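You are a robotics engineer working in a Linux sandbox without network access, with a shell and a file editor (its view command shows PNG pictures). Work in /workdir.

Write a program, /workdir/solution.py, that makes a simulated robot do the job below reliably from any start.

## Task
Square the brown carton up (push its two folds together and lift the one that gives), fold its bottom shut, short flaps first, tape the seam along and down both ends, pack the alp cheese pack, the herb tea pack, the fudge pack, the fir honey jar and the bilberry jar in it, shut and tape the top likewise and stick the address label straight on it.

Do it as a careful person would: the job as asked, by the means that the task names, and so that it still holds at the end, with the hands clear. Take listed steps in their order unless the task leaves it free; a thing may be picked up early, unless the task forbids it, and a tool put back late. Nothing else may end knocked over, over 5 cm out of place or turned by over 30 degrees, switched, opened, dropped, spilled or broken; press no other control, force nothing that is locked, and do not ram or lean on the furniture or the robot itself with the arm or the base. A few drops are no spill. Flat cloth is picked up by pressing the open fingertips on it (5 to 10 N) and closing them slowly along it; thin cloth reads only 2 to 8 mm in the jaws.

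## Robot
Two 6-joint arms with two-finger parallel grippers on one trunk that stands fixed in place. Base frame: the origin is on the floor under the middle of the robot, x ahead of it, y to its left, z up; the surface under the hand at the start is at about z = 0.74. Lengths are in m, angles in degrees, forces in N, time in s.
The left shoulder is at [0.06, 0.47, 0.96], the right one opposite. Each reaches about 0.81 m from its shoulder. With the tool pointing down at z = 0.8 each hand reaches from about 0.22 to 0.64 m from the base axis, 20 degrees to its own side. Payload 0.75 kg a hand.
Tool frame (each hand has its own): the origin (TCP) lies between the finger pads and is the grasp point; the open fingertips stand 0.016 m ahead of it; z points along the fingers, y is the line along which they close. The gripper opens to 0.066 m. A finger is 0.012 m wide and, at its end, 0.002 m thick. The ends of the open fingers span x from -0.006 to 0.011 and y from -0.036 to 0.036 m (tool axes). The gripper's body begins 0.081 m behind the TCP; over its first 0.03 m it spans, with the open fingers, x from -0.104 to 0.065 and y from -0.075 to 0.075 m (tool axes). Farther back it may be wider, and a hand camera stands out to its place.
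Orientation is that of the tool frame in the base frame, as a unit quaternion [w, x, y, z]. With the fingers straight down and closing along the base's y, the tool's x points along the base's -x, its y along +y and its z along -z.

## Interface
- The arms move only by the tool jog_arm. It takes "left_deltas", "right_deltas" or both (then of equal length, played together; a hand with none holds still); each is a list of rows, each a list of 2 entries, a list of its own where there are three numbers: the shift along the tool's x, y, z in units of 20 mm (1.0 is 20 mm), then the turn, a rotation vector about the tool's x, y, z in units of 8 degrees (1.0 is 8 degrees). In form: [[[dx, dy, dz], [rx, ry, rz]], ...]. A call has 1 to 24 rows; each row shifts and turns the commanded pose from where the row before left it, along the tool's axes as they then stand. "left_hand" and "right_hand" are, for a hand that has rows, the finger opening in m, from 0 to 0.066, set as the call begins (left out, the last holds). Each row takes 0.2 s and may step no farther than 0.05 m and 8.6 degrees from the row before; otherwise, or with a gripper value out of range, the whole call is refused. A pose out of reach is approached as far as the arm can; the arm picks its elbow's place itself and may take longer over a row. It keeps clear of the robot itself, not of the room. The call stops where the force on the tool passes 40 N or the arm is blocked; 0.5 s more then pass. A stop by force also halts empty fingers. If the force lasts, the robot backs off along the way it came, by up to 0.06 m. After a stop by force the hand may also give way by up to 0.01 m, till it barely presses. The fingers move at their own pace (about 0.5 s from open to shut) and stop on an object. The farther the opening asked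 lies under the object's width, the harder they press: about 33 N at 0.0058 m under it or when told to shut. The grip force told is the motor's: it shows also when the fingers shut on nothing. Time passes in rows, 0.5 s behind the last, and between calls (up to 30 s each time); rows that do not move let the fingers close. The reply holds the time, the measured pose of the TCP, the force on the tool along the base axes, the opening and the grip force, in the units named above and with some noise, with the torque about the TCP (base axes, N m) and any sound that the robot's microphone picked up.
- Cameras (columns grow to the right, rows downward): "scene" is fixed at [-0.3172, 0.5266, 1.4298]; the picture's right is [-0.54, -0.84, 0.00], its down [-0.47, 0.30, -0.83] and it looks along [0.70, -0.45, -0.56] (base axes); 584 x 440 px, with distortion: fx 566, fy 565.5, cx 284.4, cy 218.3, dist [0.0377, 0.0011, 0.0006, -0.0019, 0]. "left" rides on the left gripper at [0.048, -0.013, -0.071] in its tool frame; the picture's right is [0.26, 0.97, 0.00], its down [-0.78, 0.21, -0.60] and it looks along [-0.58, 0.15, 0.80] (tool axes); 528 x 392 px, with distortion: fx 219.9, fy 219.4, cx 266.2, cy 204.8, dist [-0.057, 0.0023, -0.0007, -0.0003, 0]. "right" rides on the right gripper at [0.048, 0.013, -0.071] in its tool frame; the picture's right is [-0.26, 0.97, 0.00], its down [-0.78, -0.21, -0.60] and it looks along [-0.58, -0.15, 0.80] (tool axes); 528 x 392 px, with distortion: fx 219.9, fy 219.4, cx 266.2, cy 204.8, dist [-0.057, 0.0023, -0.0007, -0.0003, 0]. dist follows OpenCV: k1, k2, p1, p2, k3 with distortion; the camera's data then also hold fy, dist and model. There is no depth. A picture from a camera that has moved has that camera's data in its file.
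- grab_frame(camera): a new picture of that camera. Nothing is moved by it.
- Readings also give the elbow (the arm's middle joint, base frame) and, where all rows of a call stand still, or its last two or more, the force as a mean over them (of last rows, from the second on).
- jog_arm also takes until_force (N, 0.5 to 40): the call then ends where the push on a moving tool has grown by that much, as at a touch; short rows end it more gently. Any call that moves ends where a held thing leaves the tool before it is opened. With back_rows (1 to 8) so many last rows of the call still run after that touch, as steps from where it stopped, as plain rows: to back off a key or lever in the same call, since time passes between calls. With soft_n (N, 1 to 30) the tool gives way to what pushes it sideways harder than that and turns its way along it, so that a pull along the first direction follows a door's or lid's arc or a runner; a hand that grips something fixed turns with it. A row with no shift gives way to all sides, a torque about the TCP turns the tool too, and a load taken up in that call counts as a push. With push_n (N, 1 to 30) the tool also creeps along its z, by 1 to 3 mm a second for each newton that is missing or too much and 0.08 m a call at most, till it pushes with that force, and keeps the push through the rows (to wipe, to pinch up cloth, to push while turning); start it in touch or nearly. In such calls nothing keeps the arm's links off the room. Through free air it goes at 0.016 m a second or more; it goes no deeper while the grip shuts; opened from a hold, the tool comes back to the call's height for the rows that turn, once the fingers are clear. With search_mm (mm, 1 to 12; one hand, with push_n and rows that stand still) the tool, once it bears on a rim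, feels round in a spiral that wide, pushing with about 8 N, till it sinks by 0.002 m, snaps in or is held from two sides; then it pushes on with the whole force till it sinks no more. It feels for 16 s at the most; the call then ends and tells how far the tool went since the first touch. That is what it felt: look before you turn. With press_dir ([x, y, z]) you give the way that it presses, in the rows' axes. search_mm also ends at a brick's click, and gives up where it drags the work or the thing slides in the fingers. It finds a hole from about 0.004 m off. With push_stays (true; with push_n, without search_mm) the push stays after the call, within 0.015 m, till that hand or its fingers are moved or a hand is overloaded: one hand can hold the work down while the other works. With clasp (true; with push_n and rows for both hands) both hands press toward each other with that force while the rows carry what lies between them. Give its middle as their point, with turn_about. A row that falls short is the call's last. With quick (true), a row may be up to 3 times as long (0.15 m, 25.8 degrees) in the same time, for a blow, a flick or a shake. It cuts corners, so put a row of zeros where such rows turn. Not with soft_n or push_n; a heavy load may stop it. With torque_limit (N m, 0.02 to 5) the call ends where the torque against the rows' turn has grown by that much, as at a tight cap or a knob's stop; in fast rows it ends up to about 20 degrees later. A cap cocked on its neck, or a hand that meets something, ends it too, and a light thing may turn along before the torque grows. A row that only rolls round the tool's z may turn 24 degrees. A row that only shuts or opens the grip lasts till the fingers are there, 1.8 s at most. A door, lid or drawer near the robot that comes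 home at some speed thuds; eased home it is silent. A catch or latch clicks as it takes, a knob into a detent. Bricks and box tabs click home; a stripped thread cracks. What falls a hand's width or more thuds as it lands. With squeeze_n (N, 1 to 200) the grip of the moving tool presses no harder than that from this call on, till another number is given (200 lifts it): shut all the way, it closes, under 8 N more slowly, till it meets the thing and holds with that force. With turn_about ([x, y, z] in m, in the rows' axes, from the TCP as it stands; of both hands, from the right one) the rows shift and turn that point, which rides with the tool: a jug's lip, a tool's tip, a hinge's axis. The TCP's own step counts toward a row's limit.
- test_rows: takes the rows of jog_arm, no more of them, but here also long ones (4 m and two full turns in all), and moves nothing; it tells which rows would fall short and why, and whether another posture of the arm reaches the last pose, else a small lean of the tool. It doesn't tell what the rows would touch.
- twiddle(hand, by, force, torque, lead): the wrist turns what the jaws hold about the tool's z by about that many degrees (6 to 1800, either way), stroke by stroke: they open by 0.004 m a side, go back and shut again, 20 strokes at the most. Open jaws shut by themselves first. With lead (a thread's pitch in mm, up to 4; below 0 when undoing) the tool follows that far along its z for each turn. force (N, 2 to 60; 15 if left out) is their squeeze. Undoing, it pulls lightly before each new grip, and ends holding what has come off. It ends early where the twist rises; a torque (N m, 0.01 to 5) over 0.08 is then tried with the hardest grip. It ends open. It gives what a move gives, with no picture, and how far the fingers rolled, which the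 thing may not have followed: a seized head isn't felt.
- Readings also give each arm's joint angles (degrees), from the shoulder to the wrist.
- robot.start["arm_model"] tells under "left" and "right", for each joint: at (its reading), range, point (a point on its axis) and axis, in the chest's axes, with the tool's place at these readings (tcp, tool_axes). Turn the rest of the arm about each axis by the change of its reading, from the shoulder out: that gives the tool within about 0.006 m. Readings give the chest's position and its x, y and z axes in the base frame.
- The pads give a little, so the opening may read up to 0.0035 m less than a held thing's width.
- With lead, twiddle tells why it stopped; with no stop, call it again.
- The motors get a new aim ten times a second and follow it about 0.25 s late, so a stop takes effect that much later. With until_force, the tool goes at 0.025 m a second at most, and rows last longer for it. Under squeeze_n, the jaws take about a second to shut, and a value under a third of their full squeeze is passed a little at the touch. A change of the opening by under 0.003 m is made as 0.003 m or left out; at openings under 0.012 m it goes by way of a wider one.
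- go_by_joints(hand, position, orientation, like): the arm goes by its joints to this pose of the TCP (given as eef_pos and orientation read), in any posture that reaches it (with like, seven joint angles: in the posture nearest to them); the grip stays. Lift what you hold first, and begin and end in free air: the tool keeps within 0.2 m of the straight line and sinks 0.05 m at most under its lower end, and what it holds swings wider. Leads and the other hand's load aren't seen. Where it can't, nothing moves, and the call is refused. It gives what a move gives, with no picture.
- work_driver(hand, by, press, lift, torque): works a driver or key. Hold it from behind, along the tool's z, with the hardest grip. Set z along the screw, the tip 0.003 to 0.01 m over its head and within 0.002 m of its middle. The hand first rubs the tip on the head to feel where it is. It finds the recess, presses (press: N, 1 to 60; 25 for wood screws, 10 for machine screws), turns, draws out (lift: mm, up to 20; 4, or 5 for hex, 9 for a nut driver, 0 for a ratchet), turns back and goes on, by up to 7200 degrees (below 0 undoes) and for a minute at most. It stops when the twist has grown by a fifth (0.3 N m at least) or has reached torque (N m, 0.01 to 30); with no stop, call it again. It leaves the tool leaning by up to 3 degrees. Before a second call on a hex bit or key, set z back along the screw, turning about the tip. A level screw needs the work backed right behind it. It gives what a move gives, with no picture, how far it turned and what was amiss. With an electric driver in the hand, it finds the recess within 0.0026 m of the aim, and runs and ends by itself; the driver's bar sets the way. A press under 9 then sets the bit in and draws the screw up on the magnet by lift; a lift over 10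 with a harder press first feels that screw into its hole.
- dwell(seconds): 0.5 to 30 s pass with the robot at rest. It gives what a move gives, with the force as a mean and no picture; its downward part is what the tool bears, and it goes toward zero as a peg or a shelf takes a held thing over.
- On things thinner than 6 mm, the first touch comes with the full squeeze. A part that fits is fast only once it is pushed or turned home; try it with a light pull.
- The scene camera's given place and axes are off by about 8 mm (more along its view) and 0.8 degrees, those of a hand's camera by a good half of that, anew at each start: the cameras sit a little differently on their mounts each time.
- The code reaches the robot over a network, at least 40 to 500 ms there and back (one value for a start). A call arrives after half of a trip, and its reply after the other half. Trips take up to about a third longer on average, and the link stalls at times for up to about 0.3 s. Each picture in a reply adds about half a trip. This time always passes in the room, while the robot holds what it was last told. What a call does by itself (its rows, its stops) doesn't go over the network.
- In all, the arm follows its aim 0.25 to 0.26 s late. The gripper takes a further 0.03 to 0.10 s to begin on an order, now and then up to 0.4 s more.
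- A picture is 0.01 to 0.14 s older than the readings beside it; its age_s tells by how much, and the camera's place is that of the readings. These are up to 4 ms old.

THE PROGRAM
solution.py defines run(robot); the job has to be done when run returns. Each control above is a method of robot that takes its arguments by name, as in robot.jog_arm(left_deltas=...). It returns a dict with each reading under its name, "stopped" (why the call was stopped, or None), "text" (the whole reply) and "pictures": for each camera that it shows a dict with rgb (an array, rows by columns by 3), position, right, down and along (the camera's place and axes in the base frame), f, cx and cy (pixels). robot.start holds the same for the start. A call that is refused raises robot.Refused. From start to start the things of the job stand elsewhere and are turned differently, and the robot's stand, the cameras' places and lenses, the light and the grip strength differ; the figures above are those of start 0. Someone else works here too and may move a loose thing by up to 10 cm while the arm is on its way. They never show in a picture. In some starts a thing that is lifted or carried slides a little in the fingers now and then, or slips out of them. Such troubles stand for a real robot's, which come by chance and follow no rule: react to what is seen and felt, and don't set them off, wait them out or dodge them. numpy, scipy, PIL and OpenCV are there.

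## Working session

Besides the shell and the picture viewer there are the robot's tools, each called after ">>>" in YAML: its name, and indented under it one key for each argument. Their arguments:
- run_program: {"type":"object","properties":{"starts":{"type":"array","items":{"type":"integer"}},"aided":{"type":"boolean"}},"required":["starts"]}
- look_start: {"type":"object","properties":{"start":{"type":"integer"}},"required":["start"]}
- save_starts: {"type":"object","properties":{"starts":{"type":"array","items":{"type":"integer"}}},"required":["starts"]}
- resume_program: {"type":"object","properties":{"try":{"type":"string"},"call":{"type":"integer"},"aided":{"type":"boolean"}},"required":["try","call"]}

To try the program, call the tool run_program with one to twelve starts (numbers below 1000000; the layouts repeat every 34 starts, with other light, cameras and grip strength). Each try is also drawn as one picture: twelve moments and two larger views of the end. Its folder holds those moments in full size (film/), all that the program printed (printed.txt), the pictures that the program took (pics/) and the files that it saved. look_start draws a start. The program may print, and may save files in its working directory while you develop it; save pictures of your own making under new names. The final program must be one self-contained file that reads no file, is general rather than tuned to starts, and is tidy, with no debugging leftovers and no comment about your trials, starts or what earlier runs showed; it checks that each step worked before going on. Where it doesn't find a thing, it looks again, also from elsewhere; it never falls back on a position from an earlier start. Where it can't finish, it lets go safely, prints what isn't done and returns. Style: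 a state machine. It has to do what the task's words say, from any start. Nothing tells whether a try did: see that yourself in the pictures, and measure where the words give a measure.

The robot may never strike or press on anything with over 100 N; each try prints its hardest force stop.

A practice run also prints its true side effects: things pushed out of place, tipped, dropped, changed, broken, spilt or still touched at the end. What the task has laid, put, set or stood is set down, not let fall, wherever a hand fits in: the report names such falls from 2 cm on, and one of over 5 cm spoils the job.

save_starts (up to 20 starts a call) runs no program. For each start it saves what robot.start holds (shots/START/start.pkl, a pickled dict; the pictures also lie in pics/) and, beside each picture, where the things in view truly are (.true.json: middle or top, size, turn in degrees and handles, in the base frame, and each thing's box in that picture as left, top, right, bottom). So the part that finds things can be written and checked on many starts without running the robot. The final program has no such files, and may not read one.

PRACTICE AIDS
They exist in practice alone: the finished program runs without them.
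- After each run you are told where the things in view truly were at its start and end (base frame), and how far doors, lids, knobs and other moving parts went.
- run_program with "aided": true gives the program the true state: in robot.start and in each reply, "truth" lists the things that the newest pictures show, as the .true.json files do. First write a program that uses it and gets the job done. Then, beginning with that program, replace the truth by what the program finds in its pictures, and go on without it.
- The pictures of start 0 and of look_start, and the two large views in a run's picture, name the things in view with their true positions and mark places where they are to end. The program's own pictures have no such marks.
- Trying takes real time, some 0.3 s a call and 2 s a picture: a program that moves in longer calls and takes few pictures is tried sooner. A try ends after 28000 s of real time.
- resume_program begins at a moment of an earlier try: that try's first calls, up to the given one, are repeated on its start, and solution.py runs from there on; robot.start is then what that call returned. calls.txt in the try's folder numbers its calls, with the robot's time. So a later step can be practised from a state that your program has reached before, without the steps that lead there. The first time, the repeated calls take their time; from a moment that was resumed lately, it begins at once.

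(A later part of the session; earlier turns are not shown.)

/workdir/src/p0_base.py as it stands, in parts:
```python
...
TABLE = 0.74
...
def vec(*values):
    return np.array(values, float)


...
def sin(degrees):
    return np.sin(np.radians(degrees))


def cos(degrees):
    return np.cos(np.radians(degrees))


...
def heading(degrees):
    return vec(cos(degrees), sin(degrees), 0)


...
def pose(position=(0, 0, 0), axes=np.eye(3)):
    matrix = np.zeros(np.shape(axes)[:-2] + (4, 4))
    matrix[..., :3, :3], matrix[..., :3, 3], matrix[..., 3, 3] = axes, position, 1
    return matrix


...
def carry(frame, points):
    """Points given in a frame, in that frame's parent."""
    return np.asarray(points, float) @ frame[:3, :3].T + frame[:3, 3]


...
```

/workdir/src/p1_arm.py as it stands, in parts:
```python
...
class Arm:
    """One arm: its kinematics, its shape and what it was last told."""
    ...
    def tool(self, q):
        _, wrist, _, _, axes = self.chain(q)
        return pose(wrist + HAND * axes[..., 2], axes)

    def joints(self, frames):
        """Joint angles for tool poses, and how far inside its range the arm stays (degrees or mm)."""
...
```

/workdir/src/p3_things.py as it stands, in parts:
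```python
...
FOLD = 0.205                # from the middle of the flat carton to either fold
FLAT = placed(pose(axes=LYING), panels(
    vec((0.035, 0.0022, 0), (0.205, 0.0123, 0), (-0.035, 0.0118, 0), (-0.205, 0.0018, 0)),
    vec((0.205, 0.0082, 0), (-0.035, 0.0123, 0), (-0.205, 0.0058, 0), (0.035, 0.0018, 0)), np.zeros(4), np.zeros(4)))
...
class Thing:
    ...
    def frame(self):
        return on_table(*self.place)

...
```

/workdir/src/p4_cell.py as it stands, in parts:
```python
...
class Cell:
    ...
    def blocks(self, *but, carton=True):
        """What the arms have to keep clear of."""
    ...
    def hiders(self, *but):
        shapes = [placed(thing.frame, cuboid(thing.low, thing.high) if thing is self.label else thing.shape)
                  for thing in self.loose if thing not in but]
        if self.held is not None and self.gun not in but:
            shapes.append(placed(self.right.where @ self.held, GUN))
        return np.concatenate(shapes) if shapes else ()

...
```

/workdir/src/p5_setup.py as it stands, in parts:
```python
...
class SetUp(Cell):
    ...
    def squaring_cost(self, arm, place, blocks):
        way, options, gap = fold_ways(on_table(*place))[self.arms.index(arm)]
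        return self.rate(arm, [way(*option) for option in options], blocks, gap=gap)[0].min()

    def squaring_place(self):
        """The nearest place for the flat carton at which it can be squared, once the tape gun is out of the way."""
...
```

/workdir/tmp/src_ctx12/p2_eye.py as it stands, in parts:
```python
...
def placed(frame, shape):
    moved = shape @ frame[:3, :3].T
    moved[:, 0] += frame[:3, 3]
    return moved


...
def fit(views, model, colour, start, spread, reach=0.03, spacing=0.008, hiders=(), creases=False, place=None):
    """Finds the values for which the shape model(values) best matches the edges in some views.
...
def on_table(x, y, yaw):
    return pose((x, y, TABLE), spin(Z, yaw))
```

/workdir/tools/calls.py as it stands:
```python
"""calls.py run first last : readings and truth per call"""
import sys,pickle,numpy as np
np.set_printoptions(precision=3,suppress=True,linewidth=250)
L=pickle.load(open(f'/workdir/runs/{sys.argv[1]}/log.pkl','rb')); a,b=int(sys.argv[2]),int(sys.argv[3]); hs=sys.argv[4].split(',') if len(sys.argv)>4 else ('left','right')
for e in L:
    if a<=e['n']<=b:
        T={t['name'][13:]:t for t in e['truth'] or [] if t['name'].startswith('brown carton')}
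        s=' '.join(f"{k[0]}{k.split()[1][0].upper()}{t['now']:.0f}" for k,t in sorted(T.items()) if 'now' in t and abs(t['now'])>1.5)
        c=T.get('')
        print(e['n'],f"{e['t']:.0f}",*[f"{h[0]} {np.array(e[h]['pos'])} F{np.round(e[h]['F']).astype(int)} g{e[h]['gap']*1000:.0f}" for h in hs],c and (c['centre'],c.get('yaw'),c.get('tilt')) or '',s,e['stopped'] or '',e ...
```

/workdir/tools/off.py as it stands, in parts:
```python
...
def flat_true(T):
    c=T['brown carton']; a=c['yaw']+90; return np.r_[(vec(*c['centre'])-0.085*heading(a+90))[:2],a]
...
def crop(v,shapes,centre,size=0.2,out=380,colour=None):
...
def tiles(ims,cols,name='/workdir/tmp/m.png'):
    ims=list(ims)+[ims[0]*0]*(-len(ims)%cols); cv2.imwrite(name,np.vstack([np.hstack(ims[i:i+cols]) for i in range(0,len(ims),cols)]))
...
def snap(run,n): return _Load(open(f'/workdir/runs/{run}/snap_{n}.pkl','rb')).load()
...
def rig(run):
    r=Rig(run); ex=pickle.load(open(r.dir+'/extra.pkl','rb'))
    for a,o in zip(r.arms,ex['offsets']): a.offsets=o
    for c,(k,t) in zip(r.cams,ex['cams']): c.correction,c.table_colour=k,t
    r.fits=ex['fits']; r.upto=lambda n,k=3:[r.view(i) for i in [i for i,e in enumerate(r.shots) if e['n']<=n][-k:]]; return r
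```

```bash
cd /workdir && python3 tools/calls.py 071_start14 128 143 | sed 's/bW[0-9]* //; s/ rW[0-9]*//' | cut -c1-150;  python3 tools/calls.py 071_start20 100 113 | sed 's/bW[0-9]* //; s/ rW[0-9]*//'| cut -c1-150; python3 tools/calls.py 071_start8 136 148 | sed 's/bW[0-9]* //; s/ rW[0-9]*//'| cut -c1-150; python3 tools/calls.py 071_start3 100 110 | sed 's/bW[0-9]* //; s/ rW[0-9]*//'| cut -c1-150
```

```text
128 201 l [0.43  0.313 0.752] F[ 2 15  0] g0 r [ 0.452 -0.077  0.783] F[  4 -14  -2] g66 ([0.425, 0.179, 0.742], -83.0, 0) lW4  
129 203 l [0.43  0.313 0.752] F[ 1 13  0] g0 r [ 0.448 -0.072  0.813] F[  0 -13  -2] g66 ([0.424, 0.18, 0.742], -83.0, 0) lW14  
130 205 l [0.429 0.313 0.752] F[2 6 0] g0 r [ 0.443 -0.057  0.858] F[ 1 -7  0] g66 ([0.423, 0.179, 0.742], -83.0, 0) lW30  
131 206 l [0.428 0.311 0.751] F[-4  5  4] g0 r [ 0.435 -0.041  0.887] F[ 1 -5 -1] g66 ([0.423, 0.177, 0.742], -84.0, 0) lW42  
132 208 l [0.428 0.31  0.755] F[-2  2 -4] g0 r [ 0.429 -0.018  0.912] F[-1 -3 -1] g66 ([0.424, 0.176, 0.744], -85.0, 1) lW54  
133 209 l [0.431 0.288 0.757] F[-4  4  0] g0 r [ 0.426 -0.019  0.926] F[4 1 1] g66 ([0.426, 0.153, 0.745], -85.0, 2) lW64  
134 210 l [0.435 0.256 0.759] F[-3  4  0] g0 r [ 0.424 -0.03   0.936] F[4 2 0] g66 ([0.429, 0.121, 0.746], -86.0, 2) lW74  
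135 212 l [0.439 0.222 0.757] F[-4  3  1] g0 r [ 0.424 -0.037  0.944] F[-4 -4 -1] g66 ([0.433, 0.086, 0.746], -86.0, 1) lW83  
136 213 l [0.441 0.223 0.757] F[-2  1  1] g0 r [ 0.426 -0.039  0.942] F[-1 -2  1] g66 ([0.435, 0.088, 0.746], -86.0, 2) lW82  
137 216 l [0.436 0.255 0.807] F[ 4  1 -4] g0 r [ 0.426 -0.04   0.941] F[-1 -2  0] g66 ([0.434, 0.122, 0.775], -84.0, 11) lW78  
138 222 l [0.362 0.354 0.988] F[ 4 -1  0] g0 r [ 0.426 -0.04   0.939] F[-2 -1  0] g66 ([0.429, 0.2, 0.742], -82.0, 0) lW19  
139 224 l [0.33  0.404 1.041] F[ 4 -1  1] g0 r [ 0.426 -0.04   0.939] F[-1 -1 -1] g66 ([0.429, 0.2, 0.742], -82.0, 0) lW19  
140 230 l [0.329 0.404 1.04 ] F[ 3 -1  0] g0 r [0.403 0.098 0.873] F[-5 -6 -1] g66 ([0.429, 0.2, 0.742], -82.0, 0) lW19  
141 234 l [0.328 0.404 1.04 ] F[ 2 -1  0] g0 r [0.403 0.099 0.873] F[-4 -5  1] g66 ([0.429, 0.2, 0.742], -82.0, 0) lW19  
142 238 l [0.328 0.404 1.04 ] F[2 0 0] g0 r [ 0.426 -0.038  0.983] F[4 4 1] g66 ([0.429, 0.2, 0.742], -82.0, 0) lW19  
143 241 l [0.37  0.237 1.044] F[-3  2 -2] g66 r [ 0.427 -0.084  1.048] F[ 0  1 -3] g66 ([0.429, 0.2, 0.742], -82.0, 0) lW19  
100 185 l [0.493 0.311 0.76 ] F[1 8 0] g0 r [ 0.4   -0.046  0.858] F[ 0 -6  0] g66 ([0.463, 0.181, 0.742], -101.0, 0) lW32  
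101 187 l [0.495 0.308 0.758] F[-3  6  3] g0 r [ 0.401 -0.031  0.885] F[-1 -6  0] g66 ([0.464, 0.178, 0.742], -102.0, 0) lW43  
102 188 l [0.496 0.307 0.762] F[ 2  3 -4] g0 r [ 0.404 -0.009  0.911] F[ 0 -2 -1] g66 ([0.464, 0.175, 0.744], -102.0, 1) lW56  
103 190 l [0.488 0.286 0.764] F[ 0  3 -2] g0 r [ 0.402 -0.011  0.926] F[3 2 1] g66 ([0.456, 0.153, 0.745], -102.0, 2) lW66  
104 191 l [0.481 0.254 0.765] F[ 4  3 -5] g0 r [ 0.399 -0.021  0.937] F[4 2 2] g66 ([0.448, 0.121, 0.746], -102.0, 2) lW75  
105 193 l [0.476 0.219 0.767] F[-1  3 -2] g0 r [ 0.4   -0.027  0.943] F[2 3 1] g66 ([0.443, 0.086, 0.747], -102.0, 3) lW86  
106 194 l [0.48  0.221 0.769] F[0 0 0] g0 r [ 0.398 -0.032  0.942] F[ 2 -1  5] g66 ([0.445, 0.087, 0.742], -103.0, 0) lW81  
107 197 l [0.485 0.25  0.817] F[ 5  0 -3] g0 r [ 0.398 -0.033  0.942] F[3 0 5] g65 ([0.445, 0.087, 0.742], -103.0, 0) lW81  
108 203 l [0.379 0.335 0.989] F[ 4 -1  0] g0 r [ 0.398 -0.033  0.942] F[ 3 -1  4] g65 ([0.444, 0.087, 0.742], -103.0, 0) lW81  
109 206 l [0.326 0.391 1.042] F[ 3 -1  1] g0 r [ 0.398 -0.033  0.942] F[ 1 -1  3] g66 ([0.444, 0.087, 0.742], -103.0, 0) lW81  
110 212 l [0.325 0.391 1.041] F[ 4 -1  0] g0 r [0.423 0.106 0.87 ] F[-5 -7  0] g66 ([0.463, 0.165, 0.742], -104.0, 0) lW26  
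111 216 l [0.325 0.391 1.041] F[ 2 -1  1] g0 r [0.423 0.107 0.87 ] F[-3 -6  0] g66 ([0.463, 0.165, 0.742], -104.0, 0) lW26  
112 220 l [0.325 0.392 1.042] F[2 0 0] g0 r [ 0.4   -0.028  0.983] F[4 5 1] g66 ([0.463, 0.165, 0.742], -104.0, 0) lW26  
113 223 l [0.385 0.239 1.055] F[-3  1 -1] g66 r [ 0.463 -0.115  1.026] F[-6 -3 -1] g66 ([0.463, 0.165, 0.742], -104.0, 0) lW26  
136 228 l [0.381 0.11  0.755] F[-4 10  4] g0 r [ 0.511 -0.243  0.862] F[ 3 -7  0] g66 ([0.435, -0.015, 0.742], -75.0, 0) lW32  
137 229 l [0.378 0.113 0.752] F[-1  3  0] g0 r [ 0.506 -0.222  0.89 ] F[ 1 -5 -2] g66 ([0.427, -0.015, 0.742], -73.0, 0) lW43  
138 231 l [0.376 0.116 0.752] F[ 2 -1 -4] g0 r [ 0.501 -0.199  0.915] F[ 2 -2 -2] g66 ([0.426, -0.013, 0.742], -73.0, 0) lW54  
139 232 l [0.376 0.114 0.755] F[ 2 -1 -6] g0 r [ 0.497 -0.177  0.933] F[ 1 -4 -2] g66 ([0.426, -0.015, 0.744], -72.0, 1) lW65  
140 233 l [0.375 0.114 0.756] F[ 2 -2 -4] g0 r [ 0.492 -0.155  0.945] F[7 0 1] g66 ([0.426, -0.015, 0.745], -72.0, 2) lW75  
141 234 l [0.374 0.114 0.757] F[ 3 -2 -5] g0 r [ 0.485 -0.128  0.952] F[ 1 -2 -1] g66 ([0.427, -0.015, 0.746], -72.0, 2) lW85  
142 236 l [0.374 0.118 0.757] F[ 2 -3 -5] g0 r [ 0.486 -0.128  0.952] F[ 1 -1  0] g66 ([0.427, -0.011, 0.746], -72.0, 2) lW84  
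143 238 l [0.369 0.147 0.808] F[ 3 -2 -5] g0 r [ 0.486 -0.128  0.951] F[ 1 -1  0] g66 ([0.419, 0.021, 0.775], -72.0, 12) lW81  
144 242 l [0.336 0.395 1.039] F[ 1  0 -3] g0 r [ 0.486 -0.128  0.952] F[0 0 0] g66 ([0.399, 0.101, 0.77], -72.0, 14) lW21  thud
145 248 l [0.337 0.395 1.042] F[ 1  1 -2] g0 r [0.449 0.005 0.882] F[-2 -3  1] g66 ([0.399, 0.101, 0.77], -72.0, 14) lW21  
146 252 l [0.337 0.395 1.042] F[ 1 -1 -2] g0 r [0.449 0.005 0.881] F[-3 -2  1] g66 ([0.399, 0.101, 0.77], -72.0, 14) lW21  
147 255 l [0.337 0.395 1.043] F[ 1 -1 -1] g0 r [ 0.486 -0.131  0.991] F[ 0  1 -2] g66 ([0.399, 0.101, 0.77], -72.0, 14) lW21  
148 258 l [0.371 0.16  1.035] F[1 0 3] g66 r [ 0.438 -0.14   1.083] F[ 0  0 -2] g66 ([0.399, 0.101, 0.77], -72.0, 14) lW21  
100 160 l [0.469 0.112 0.754] F[ 3 13  0] g0 r [ 0.449 -0.276  0.781] F[  0 -14  -3] g66 ([0.469, -0.015, 0.742], -90.0, 0) lW5  
101 162 l [0.469 0.111 0.754] F[ 2 11 -2] g0 r [ 0.45  -0.271  0.811] F[ -2 -13  -2] g66 ([0.469, -0.015, 0.742], -90.0, 0) lW15  
102 164 l [0.469 0.112 0.754] F[-1  7  1] g0 r [ 0.449 -0.255  0.855] F[ 0 -6  0] g66 ([0.469, -0.015, 0.742], -90.0, 0) lW31  
103 165 l [0.468 0.112 0.754] F[2 6 0] g0 r [ 0.448 -0.238  0.884] F[-1 -6 -1] g66 ([0.468, -0.015, 0.742], -90.0, 0) lW42  
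104 166 l [0.466 0.113 0.753] F[ 6  1 -4] g0 r [ 0.447 -0.213  0.909] F[ 1 -4  0] g66 ([0.467, -0.015, 0.742], -90.0, 0) lW54  
105 167 l [0.464 0.111 0.756] F[ 5  2 -6] g0 r [ 0.445 -0.191  0.926] F[ 1 -3  1] g66 ([0.465, -0.018, 0.744], -89.0, 1) lW66  
106 168 l [0.462 0.113 0.757] F[ 4 -1 -5] g0 r [ 0.445 -0.165  0.937] F[-3 -4  2] g66 ([0.464, -0.016, 0.745], -89.0, 1) lW76  
107 170 l [0.462 0.114 0.758] F[ 4 -1 -6] g0 r [ 0.445 -0.137  0.943] F[-4 -4  3] g66 ([0.464, -0.016, 0.745], -89.0, 2) lW86  
108 171 l [0.465 0.118 0.76 ] F[ 1 -1 -2] g0 r [ 0.446 -0.136  0.942] F[-2 -2  9] g65 ([0.465, -0.014, 0.742], -89.0, 0) lW84  
109 174 l [0.468 0.147 0.812] F[ 5 -3 -2] g0 r [ 0.446 -0.136  0.942] F[-1 -3 10] g65 ([0.465, -0.014, 0.742], -89.0, 0) lW84  
110 178 l [0.324 0.398 1.044] F[ 4 -1  1] g0 r [ 0.446 -0.136  0.942] F[-2 -2 11] g65 ([0.465, -0.014, 0.742], -89.0, 0) lW84  
```

View /workdir/runs/071_start8/film.png

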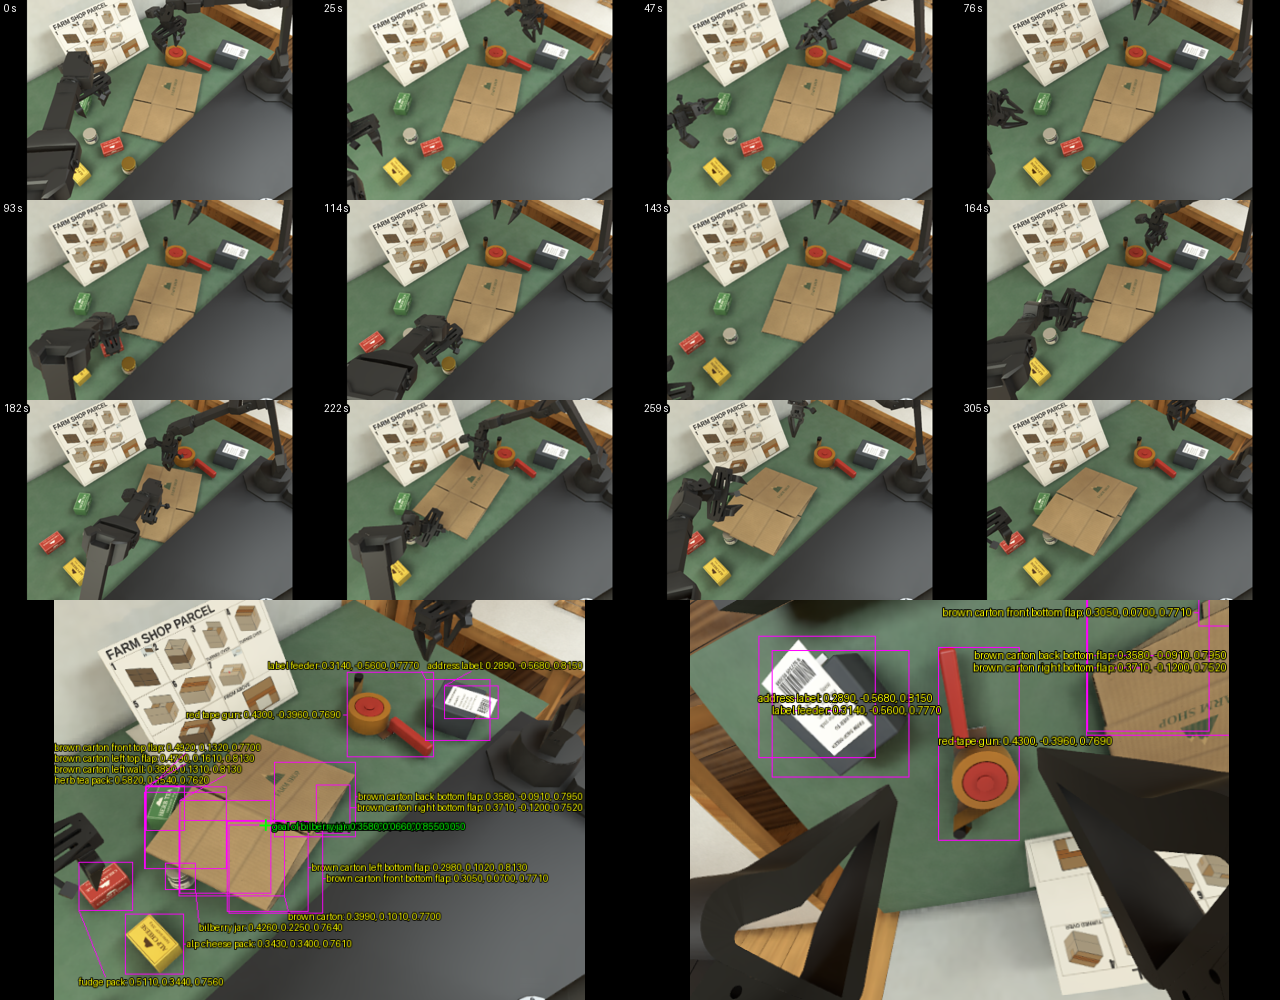

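```bash
cd /workdir && cat > tmp/v.py <<'E'
exec(open('/workdir/tools/off.py').read())
A=Arm('right')
for f in sorted(glob.glob('runs/07[01]*/log.pkl')):
    L=pickle.load(open(f,'rb')); out=[]
    for i,e in enumerate(L):
        T={t['name'][13:]:t for t in e['truth'] or [] if t['name'].startswith('brown carton')}
        if e['n']>200 or not {'','left wall'}<=set(T) or e['right']['gap']<0.06: continue
        w,x,y,z=e['right']['quat']; q=A.joints(pose(e['right']['pos'],Rotation.from_quat([x,y,z,w]).as_matrix()))[0]+e['right']['off']; F=A.tool(q)
        tip=min((carry(F,(0,s*0.033,0.016)) for s in(-1,1)),key=lambda p:p[2])
        c=T['']; a=c['yaw']+90; th=T['left wall']['now']; u=heading(a+90); tl=c['tilt']
        if tl>8 or th<12: continue
        u2=cos(tl)*u+sin(tl)*Z; n2=cos(tl)*Z-sin(tl)*u
        corner=vec(*c['centre'])-0.12175*u2+0.1735*(-cos(th)*u2+sin(th)*n2)
        d=tip-corner
        if np.hypot(d@u,d[2])<0.03: out.append(f"{th:.0f}:{d@u*1000:.0f},{d[2]*1000:.0f}/{e['right']['F'][2]:.0f}")
    print(f[5:-8],' '.join(out))
E
python3 tmp/v.py | cut -c1-330
```

```text
070_start0 17:6,-2/-0 32:6,-0/1 43:6,-0/1 55:4,-3/-0 67:4,-1/-1 78:4,-0/-2 89:3,-0/-0 88:2,-2/-0
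070_start14 15:2,3/-2 29:1,-0/0 41:1,-1/-0 54:1,-1/0 66:1,0/5 76:-2,-2/3 85:-2,-1/4 84:-2,-2/9 81:-2,-2/8 81:-2,-2/7
070_start19 15:8,1/-3 30:8,0/-1 41:7,-0/-1 53:6,-3/-2 64:5,-2/1 73:5,-1/2 82:3,-3/1 81:4,-2/6 81:4,-2/5 80:4,-2/4 135:-0,2/14 135:-1,2/14
070_start20 16:1,3/-1 31:1,2/-0 43:2,1/-0 54:3,2/-2 65:3,1/1 74:2,-0/1 84:2,-1/-0 82:4,0/3 24:3,4/1 24:4,4/2 24:-3,-2/-2
070_start3 
070_start8 15:2,2/-3 31:2,0/-1 43:2,-1/-1 55:1,-2/-2 66:0,-1/-1 76:-1,-3/2 85:-1,-1/2 84:-1,-1/9 84:-1,-1/9 84:-1,-1/8 135:-2,1/18 135:-3,1/19
071_start0 29:5,2/-1 41:5,2/-2 52:4,2/-2 64:4,0/-2 72:6,2/-0 82:4,1/-1 81:3,-2/5 80:3,-2/7 80:3,-2/8 135:1,1/16 135:0,1/17
071_start13 15:1,1/-2 31:-0,-0/1 42:-0,-0/-1 54:-0,-1/-0 67:-2,-2/1 77:-2,-1/2 88:-2,-1/-0 85:-5,-3/8 84:-3,-2/8 84:-3,-2/8 135:-5,-0/16 135:-5,-0/14
071_start14 14:-2,2/-2 30:-1,1/0 42:-1,0/-1 54:-1,1/-1 64:1,1/1 74:-2,-1/0 83:-2,-2/-1 82:0,0/1 19:-5,10/0 19:-2,6/2 19:-6,-4/1 19:-6,-5/-1 19:1,1/1 20:2,0/4 42:2,-1/1 54:0,-1/-0 65:-1,-1/3 75:-3,-2/2 85:-4,-1/4 84:-4,-2/9 81:-4,-2/9
071_start16 16:6,-2/-1 31:6,-3/0 43:6,-3/-0 55:4,-4/-1 67:5,-2/1 77:3,-4/-0 87:3,-3/3 87:2,-3/10 84:3,-4/9 84:2,-4/10 135:0,-1/18 135:0,-1/17
071_start19 
071_start20 16:6,-1/-1 32:5,-1/0 43:5,-2/0 56:5,-1/-1 66:5,-0/1 75:3,-1/2 86:4,0/1 81:2,-2/5 81:2,-2/5 81:3,-2/4 81:3,-2/3 26:-2,2/0 26:-2,-4/1 26:0,-4/1 26:-4,-7/-1 26:4,-2/0 26:4,-1/1 42:5,-1/1 56:3,-4/1 66:4,-0/5 75:3,-1/3 84:3,-1/3 82:1,-2/8 81:2,-2/7 135:-1,-1/15 135:-0,-1/16
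071_start27 26:6,18/-2 42:0,-1/-2 53:-0,-1/0 65:-1,-2/1 75:-2,-3/6 86:-4,-3/6 85:-2,-2/13 85:-2,-2/14 84:-2,-2/14 135:-4,-0/20 135:-4,-0/18
071_start3 15:3,1/-2 31:3,1/-0 42:2,-0/-1 54:1,-1/0 66:2,-2/1 76:-1,-3/2 86:1,-0/3 84:-1,-2/9 84:-1,-2/10 84:-1,-2/11 135:-2,0/17 135:-3,1/16
071_start7 12:7,2/-3 27:8,2/-0 41:7,1/2 53:5,0/1 66:6,0/4 77:4,-1/5 87:2,-1/4 86:3,-1/7 83:2,-1/7 83:2,-1/6 135:-2,1/15 135:-2,1/16
071_start8 17:5,-0/-1 32:4,1/0 43:5,-0/-2 54:4,-1/-2 65:2,-1/-2 75:3,1/1 85:2,-0/-1 84:2,0/0
```

```bash
cd /workdir && cat > tmp/v.py <<'E'
exec(open('/workdir/tools/off.py').read())
import re
AR={'left':Arm('left'),'right':Arm('right')}
def show(run,a,b):
    L=pickle.load(open(f'runs/{run}/log.pkl','rb')); print(run)
    for e in L:
        if not a<=e['n']<=b: continue
        T={t['name'][13:]:t for t in e['truth'] or [] if t['name'].startswith('brown carton')}
        if '' not in T: continue
        c=T['']; u=heading(c['yaw']+180); o=vec(*c['centre'])-0.085*u; o[2]=TABLE; s=''
        for h,sg in (('left',1),('right',-1)):
            A=AR[h]; w,x,y,z=e[h]['quat']; q=A.joints(pose(e[h]['pos'],Rotation.from_quat([x,y,z,w]).as_matrix()))[0]+e[h]['off']
            for F in A.tool(q),A.tool(e[h]['aim']):
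                tip=min((carry(F,(0,k*e[h]['gap']/2,0.016)) for k in(-1,1)),key=lambda p:p[2]); d=tip-o
                s+=f" ({(sg*(d@u)-FOLD)*1000:.0f},{d[2]*1000:.0f})"
            s+=f" F{np.round(e[h]['F']).astype(int)} |"
        print(e['n'],s,(o[:2]*1000).round(),T.get('left wall',{}).get('now'))
show('071_start14',80,93); show('071_start20',60,74); show('071_start7',62,84)
E
python3 tmp/v.py | cut -c1-330
```

```text
071_start14
80  (45,60) (44,60) F[3 0 0] | (30,68) (29,71) F[ 4  3 -1] | [433. 105.] 2.0
81  (7,5) (7,3) F[2 0 1] | (10,5) (11,3) F[-4 -4  2] | [433. 105.] 2.0
82  (7,1) (7,-1) F[-2  1  4] | (10,1) (11,-1) F[-4 -4  1] | [433. 105.] 2.0
83  (7,1) (7,-5) F[-11   5  15] | (9,0) (11,-5) F[-6 -6  6] | [433. 105.] 2.0
84  (7,0) (7,-5) F[-11   5  14] | (9,0) (11,-9) F[-8 -9 12] | [433. 105.] 2.0
85  (7,1) (7,0) F[ 3  0 -3] | (9,1) (11,0) F[ 0  0 -3] | [433. 105.] 2.0
86  (7,2) (7,0) F[ 3  0 -2] | (9,5) (11,8) F[ 4  2 -2] | [433. 105.] 2.0
87  (6,2) (7,0) F[ 3  0 -2] | (13,6) (11,8) F[ 5  5 -2] | [433. 105.] 2.0
88  (6,2) (7,0) F[ 2  0 -2] | (9,13) (11,8) F[-4 -3 -1] | [433. 105.] 2.0
89  (-0,3) (0,0) F[-2  1  1] | (-1,16) (2,8) F[-4 -4  1] | [432. 104.] 2.0
90  (0,5) (7,0) F[-1  2  1] | (-19,18) (-5,8) F[-2 -2  1] | [432.  97.] 2.0
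91  (12,2) (13,0) F[-2  0 -3] | (-27,18) (-13,8) F[-2 -3  1] | [433.  89.] 2.0
92  (35,75) (35,73) F[-2  1 -2] | (-27,18) (-13,8) F[-2 -2  1] | [433.  89.] 2.0
93  (35,75) (35,73) F[ 0  0 -2] | (-29,22) (-27,18) F[ 0  1 -2] | [433.  89.] 2.0
071_start20
61  (52,58) (52,60) F[ 0 -1  2] | (23,72) (24,71) F[-3 -3  1] | [450. 121.] 2.0
62  (55,61) (52,60) F[-4  0  1] | (23,72) (24,71) F[-1 -1  0] | [450. 121.] 2.0
63  (13,1) (12,3) F[-1  0  1] | (6,2) (6,3) F[-4 -3  2] | [450. 121.] 2.0
64  (13,0) (12,-1) F[-6  2  7] | (6,-0) (6,-1) F[-4 -6  5] | [450. 121.] 2.0
65  (13,-0) (12,-5) F[-15   5  17] | (5,-1) (6,-5) F[-4 -6  8] | [450. 121.] 2.0
66  (13,0) (12,-0) F[-3  1  4] | (5,-0) (6,-0) F[ 1  1 -2] | [450. 121.] 2.0
67  (13,0) (12,-0) F[2 1 4] | (6,4) (6,8) F[ 0  1 -3] | [450. 121.] 2.0
68  (13,0) (12,-0) F[2 0 2] | (8,6) (6,8) F[ 4  4 -2] | [450. 121.] 2.0
69  (13,0) (12,-0) F[1 2 2] | (7,7) (6,8) F[ 3  3 -2] | [450. 121.] 2.0
70  (9,0) (2,-0) F[0 7 7] | (-4,13) (0,8) F[-2 -4  2] | [451. 123.] 2.0
71  (3,1) (11,-0) F[2 0 0] | (-21,16) (-9,8) F[-3 -2  0] | [450. 114.] 2.0
72  (26,1) (31,-3) F[-2 -2  7] | (-44,16) (-31,8) F[-2 -3  1] | [443.  92.] 2.0
73  (57,65) (55,69) F[ 0  0 -2] | (-45,16) (-31,8) F[-2 -2  0] | [443.  92.] 2.0
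74  (57,66) (55,69) F[ 0  0 -3] | (-47,17) (-45,16) F[ 1  1 -2] | [443.  92.] 2.0
071_start7
62  (12,1) (13,-1) F[-4  3  4] | (3,2) (4,-1) F[-5 -4  7] | [451.  37.] 2.0
63  (12,1) (13,-5) F[-8  8 14] | (3,1) (4,-5) F[-12 -10  15] | [451.  37.] 2.0
64  (12,2) (13,1) F[ 4 -1 -3] | (3,1) (4,1) F[-2 -1 -2] | [451.  37.] 2.0
65  (12,2) (13,1) F[ 2 -2 -2] | (5,3) (4,9) F[ 0  0 -4] | [451.  37.] 2.0
66  (12,2) (13,1) F[ 2 -1 -2] | (2,11) (4,9) F[ 5  3 -3] | [451.  37.] 2.0
67  (12,2) (13,1) F[ 2  0 -2] | (5,9) (4,9) F[ 4  2 -2] | [451.  37.] 2.0
68  (7,1) (5,1) F[-8  8  9] | (0,13) (-3,9) F[-5 -5  1] | [453.  38.] 2.0
69  (6,1) (5,1) F[-6 12  4] | (0,14) (-3,9) F[ -4 -13   1] | [455.  38.] 2.0
70  (7,1) (7,1) F[-1  8  3] | (-1,19) (-1,19) F[ 5 -5 -3] | [455.  37.] 2.0
71  (7,1) (7,1) F[-3 15  0] | (-1,20) (-1,19) F[  4 -12  -2] | [454.  37.] 2.0
72  (6,1) (6,1) F[-2 13  0] | (-2,49) (-6,49) F[  2 -13  -2] | [455.  38.] 2.0
73  (4,1) (3,1) F[ 1 12  6] | (-8,88) (-19,90) F[  2 -14   1] | [456.  42.] 2.0
74  (7,2) (12,1) F[-1  1  1] | (-11,17) (-5,11) F[-1  0  2] | [457.  34.] 2.0
75  (16,1) (20,1) F[ 3 -5  0] | (5,11) (3,11) F[ 6  3 -3] | [457.  34.] 2.0
76  (17,1) (20,1) F[ 3 -3  0] | (6,8) (3,6) F[-2 -1  2] | [457.  34.] 2.0
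77  (18,1) (20,1) F[ 4 -3  1] | (3,9) (3,6) F[-4 -4  2] | [457.  34.] 2.0
78  (18,1) (20,1) F[ 3 -2 -3] | (1,6) (3,6) F[1 1 2] | [457.  34.] 2.0
79  (7,1) (6,1) F[-6  4  4] | (1,5) (1,6) F[-6 -6  2] | [457.  40.] 2.0
80  (6,1) (6,1) F[-6 12  4] | (0,6) (1,6) F[ -4 -12   1] | [458.  40.] 2.0
81  (7,1) (7,1) F[-7 12  4] | (-0,10) (-1,16) F[ -1 -11  -4] | [459.  39.] 2.0
82  (6,1) (6,1) F[-8 18  2] | (0,14) (-0,16) F[  5 -15  -3] | [460.  40.] 2.0
83  (5,1) (6,1) F[-5 15  3] | (-1,42) (-6,49) F[  1 -15  -2] | [460.  40.] 2.0
84  (4,1) (5,1) F[-4 15 11] | (-7,82) (-21,90) F[  2 -18   0] | [461.  42.] 2.0
```

```bash
cd /workdir && sed -i '$d' tmp/v.py && cp tmp/v.py tools/sq.py && cat >> tools/sq.py <<'E'
if __name__=='__main__':
    for k in range(1,len(sys.argv),3): show(sys.argv[k],int(sys.argv[k+1]),int(sys.argv[k+2]))
E
python3 tools/sq.py 071_start7 111 116 071_start7 122 127 | cut -c1-150; cat > tmp/v.py <<'E'
exec(open('/workdir/tools/off.py').read())
j=snap('071_start19',44); print(j.flat,j.gun.place,j.edge,j.fixed[0].frame[:3,3],[(g.name[:4],g.place) for g in j.loose])
print(j.squaring_place())
for arm in j.arms: print(j.squaring_cost(arm,j.flat,j.blocks(carton=False)),j.squaring_cost(arm,j.flat,j.blocks(j.gun,carton=False)))
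E
python3 tmp/v.py; ls runs/071_start19/snap*; sed -n 1,14p runs/071_start19/printed.txt | cut -c1-150; grep -A3 '^19\|## 19\|^start 19' tmp/dry.txt | head -8 | cut -c1-200
```

```text
071_start7
111  (4,2) (2,1) F[-7  4  8] | (-1,13) (-0,6) F[-6 -5  1] | [466.  38.] 2.0
112  (4,1) (3,1) F[-6 10  3] | (-2,14) (-1,6) F[ -2 -12   0] | [467.  37.] 2.0
113  (4,1) (4,1) F[-4 11  1] | (-3,17) (-2,16) F[ 1 -9 -4] | [465.  37.] 2.0
114  (3,2) (4,1) F[-7 17  0] | (-3,19) (-3,16) F[  2 -16  -3] | [467.  36.] 2.0
115  (3,2) (4,1) F[-6 13  0] | (-5,48) (-9,49) F[  3 -13  -2] | [467.  36.] 2.0
116  (1,2) (2,1) F[-5 12  4] | (-10,89) (-23,90) F[  1 -14   0] | [467.  39.] 2.0
071_start7
122  (5,1) (3,1) F[-6  5  8] | (-2,12) (-1,11) F[-7 -4  2] | [465.  38.] 2.0
123  (3,2) (3,1) F[-6 10  4] | (-2,12) (-2,11) F[-1 -9  2] | [466.  38.] 2.0
124  (4,2) (4,1) F[-5 11  2] | (-3,14) (-4,21) F[  1 -10  -4] | [467.  37.] 2.0
125  (4,2) (5,1) F[-5 17  1] | (-3,17) (-4,21) F[  6 -13  -2] | [468.  37.] 3.7
126  (3,2) (5,1) F[-5 14  0] | (-6,42) (-9,49) F[  3 -14  -3] | [468.  37.] 12.4
127  (4,2) (4,1) F[-2 10  0] | (-22,84) (-26,90) F[  0 -11   0] | [467.  37.] 27.4
[0.465 0.114 5.1  ] [ 0.707 -0.224  0.776] 0.32999999999999985 [0.882 0.    0.8  ] [('bilb', array([ 0.713,  0.478, -0.   ])), ('fir ', array([0.461, 0.494, 0.   ])), ('fudg', array([ 0.62 ,  0.512, 20.94 ])), ('herb', array([  0.597,   0.37 , -34.034])), ('alp ', array([ 0.416,  0.39 , 51.096])), ('tape', array([ 0.707, -0.224,  0.776])), ('addr', array([  0.535,  -0.361, -19.149]))]
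[0.465 0.094 5.1  ]
0.0 0.0
inf inf
runs/071_start19/snap_0.pkl
runs/071_start19/snap_37.pkl
runs/071_start19/snap_44.pkl
runs/071_start19/snap_48.pkl
runs/071_start19/snap_55.pkl
runs/071_start19/snap_59.pkl
runs/071_start19/snap_66.pkl
runs/071_start19/snap_70.pkl
runs/071_start19/snap_77.pkl
runs/071_start19/snap_81.pkl
runs/071_start19/snap_82.pkl
[0 0s] survey
[37 55s] gather
[37 55s] make_room
[40 67s] thing tape gun [0.707 -0.224 0.776] [0.74 0.7 ] ([0.55, -0.18, 0.769], -1.0)
[44 70s] flat [0.466 0.112 5.232] 0.74
[44 70s] box [0.459 0.113 0.756] az 94 sh 10 [0 -1 1 -0] sup 0.78 | true [0.464 0.079 0.717] az 95 up 0.05 bW178 lW2 rW2
[44 70s] box [0.465 0.112 0.747] az 95 sh 4 [0 -1 1 0] sup 0.88 | true [0.464 0.079 0.717] az 95 up 0.05 bW178 lW2 rW2
[44 70s] square
While trying to square the carton up: the right arm has no way to get there.
[44 70s] TROUBLE [('square', 1590), ('choose', 1154), ('ranked', 1150)]
[48 77s] make_room
[51 80s] thing tape gun [0.707 -0.225 0.727] [0.75 0.67] ([0.55, -0.18, 0.769], -1.0)
[55 83s] box [0.467 0.112 0.746] az 95 sh 3 [0 0 -1 0] sup 0.94 | true [0.464 0.079 0.717] az 95 up 0.05 bW178 lW2 rW2
[55 83s] box [0.467 0.112 0.746] az 95 sh 3 [0 0 -1 1] sup 0.95 | true [0.464 0.079 0.717] az 95 up 0.05 bW178 lW2 rW2
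19 24s (41,-4,151 c0.4) (41,-1,153 c0.0)
20 37s (33,1,161 c0.1) (37,2,160 c0.2)
21 35s drag[6 1 0.] (35,-5,154 c0.0) (37,0,153 c0.2)
22 35s drag[ 10  -3 -16.] (36,-5,156 c0.0) (37,-0,151 c0.4) (75, 35, 0)
```

```bash
cd /workdir && cat > tmp/v.py <<'E'
exec(open('/workdir/tools/off.py').read())
ims=[]
for run,n in ('071_start19',44),('071_start16',62):
    r=rig(run); V=r.upto(n); j=snap(run,n); print([o.round(1) for o in (r.arms[0].offsets,r.arms[1].offsets)])
    for start in (j.flat,):
        res=fit(V,lambda v:placed(on_table(*v),FLAT),'card',start,(0.02,0.02,5),0.025,hiders=j.hiders()); print(res.values,res.support,[round(fit([v],lambda v:placed(on_table(*v),FLAT),'card',res.values,(0.002,0.002,.5),0.005,hiders=j.hiders()).support,2) for v in V],flat_true(r.truth if 0 else V[-1].truth))
    ims+=[crop(v,[placed(on_table(*res.values),FLAT)],on_table(*res.values)[:3,3],0.27,500) for v in V]
tiles(ims,3)
E
python3 tmp/v.py
```

```text
[array([ 0.2,  0.5, -0.5, -2.4, -0.4, -1. ]), array([ 0.3,  0.3, -0.2, -0.3, -2.4,  0.7])]Traceback (most recent call last):
  File "/workdir/tmp/v.py", line 6, in <module>
    res=fit(V,lambda v:placed(on_table(*v),FLAT),'card',start,(0.02,0.02,5),0.025,hiders=j.hiders()); print(res.values,res.support,[round(fit([v],lambda v:placed(on_table(*v),FLAT),'card',res.values,(0.002,0.002,.5),0.005,hiders=j.hiders()).support,2) for v in V],flat_true(r.truth if 0 else V[-1].truth))
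                                                                                                                                                                                                                                                                        ~~~~~~~~~^^^^^^^^^^^^^^^^^^^^^^^^^^^^^^^
  File "<string>", line 19, in flat_true
KeyError: 'brown carton'
```

View /workdir/tmp/m.png

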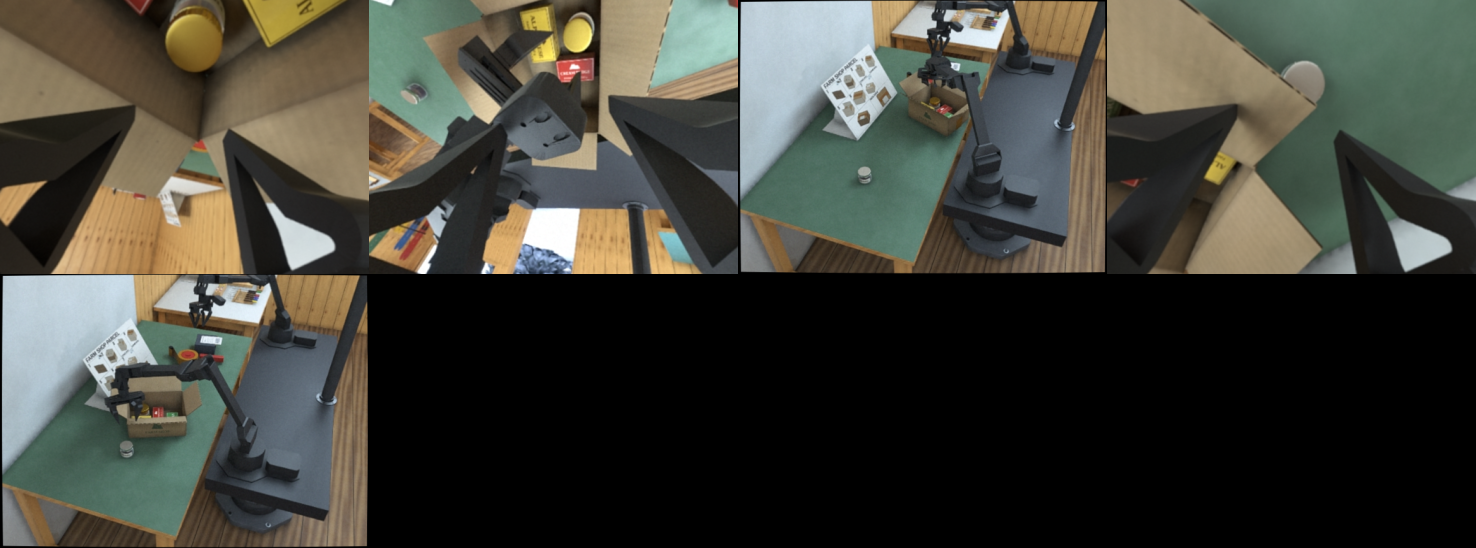

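```bash
cd /workdir && sed -i 's/flat_true(r.truth if 0 else V\[-1\].truth)/flat_true({**V[0].truth,**V[1].truth,**V[2].truth})/' tmp/v.py && python3 tmp/v.py
```

```text
[array([ 0.2,  0.5, -0.5, -2.4, -0.4, -1. ]), array([ 0.3,  0.3, -0.2, -0.3, -2.4,  0.7])]
[0.466 0.112 5.22 ] 0.7407407407407407 [np.float64(0.73), np.float64(0.64), np.float64(0.75)] [0.461 0.108 5.   ]
[array([-1.3,  0.5, -0.9,  2.3,  3. , -1.3]), array([ 1.2,  0.3,  0.1, -2.4, -1. ,  0.5])]
[ 0.443 -0.085  9.683] 0.6801909307875895 [np.float64(0.6), np.float64(0.6), np.float64(0.76)] [ 0.445 -0.085  9.   ]
```

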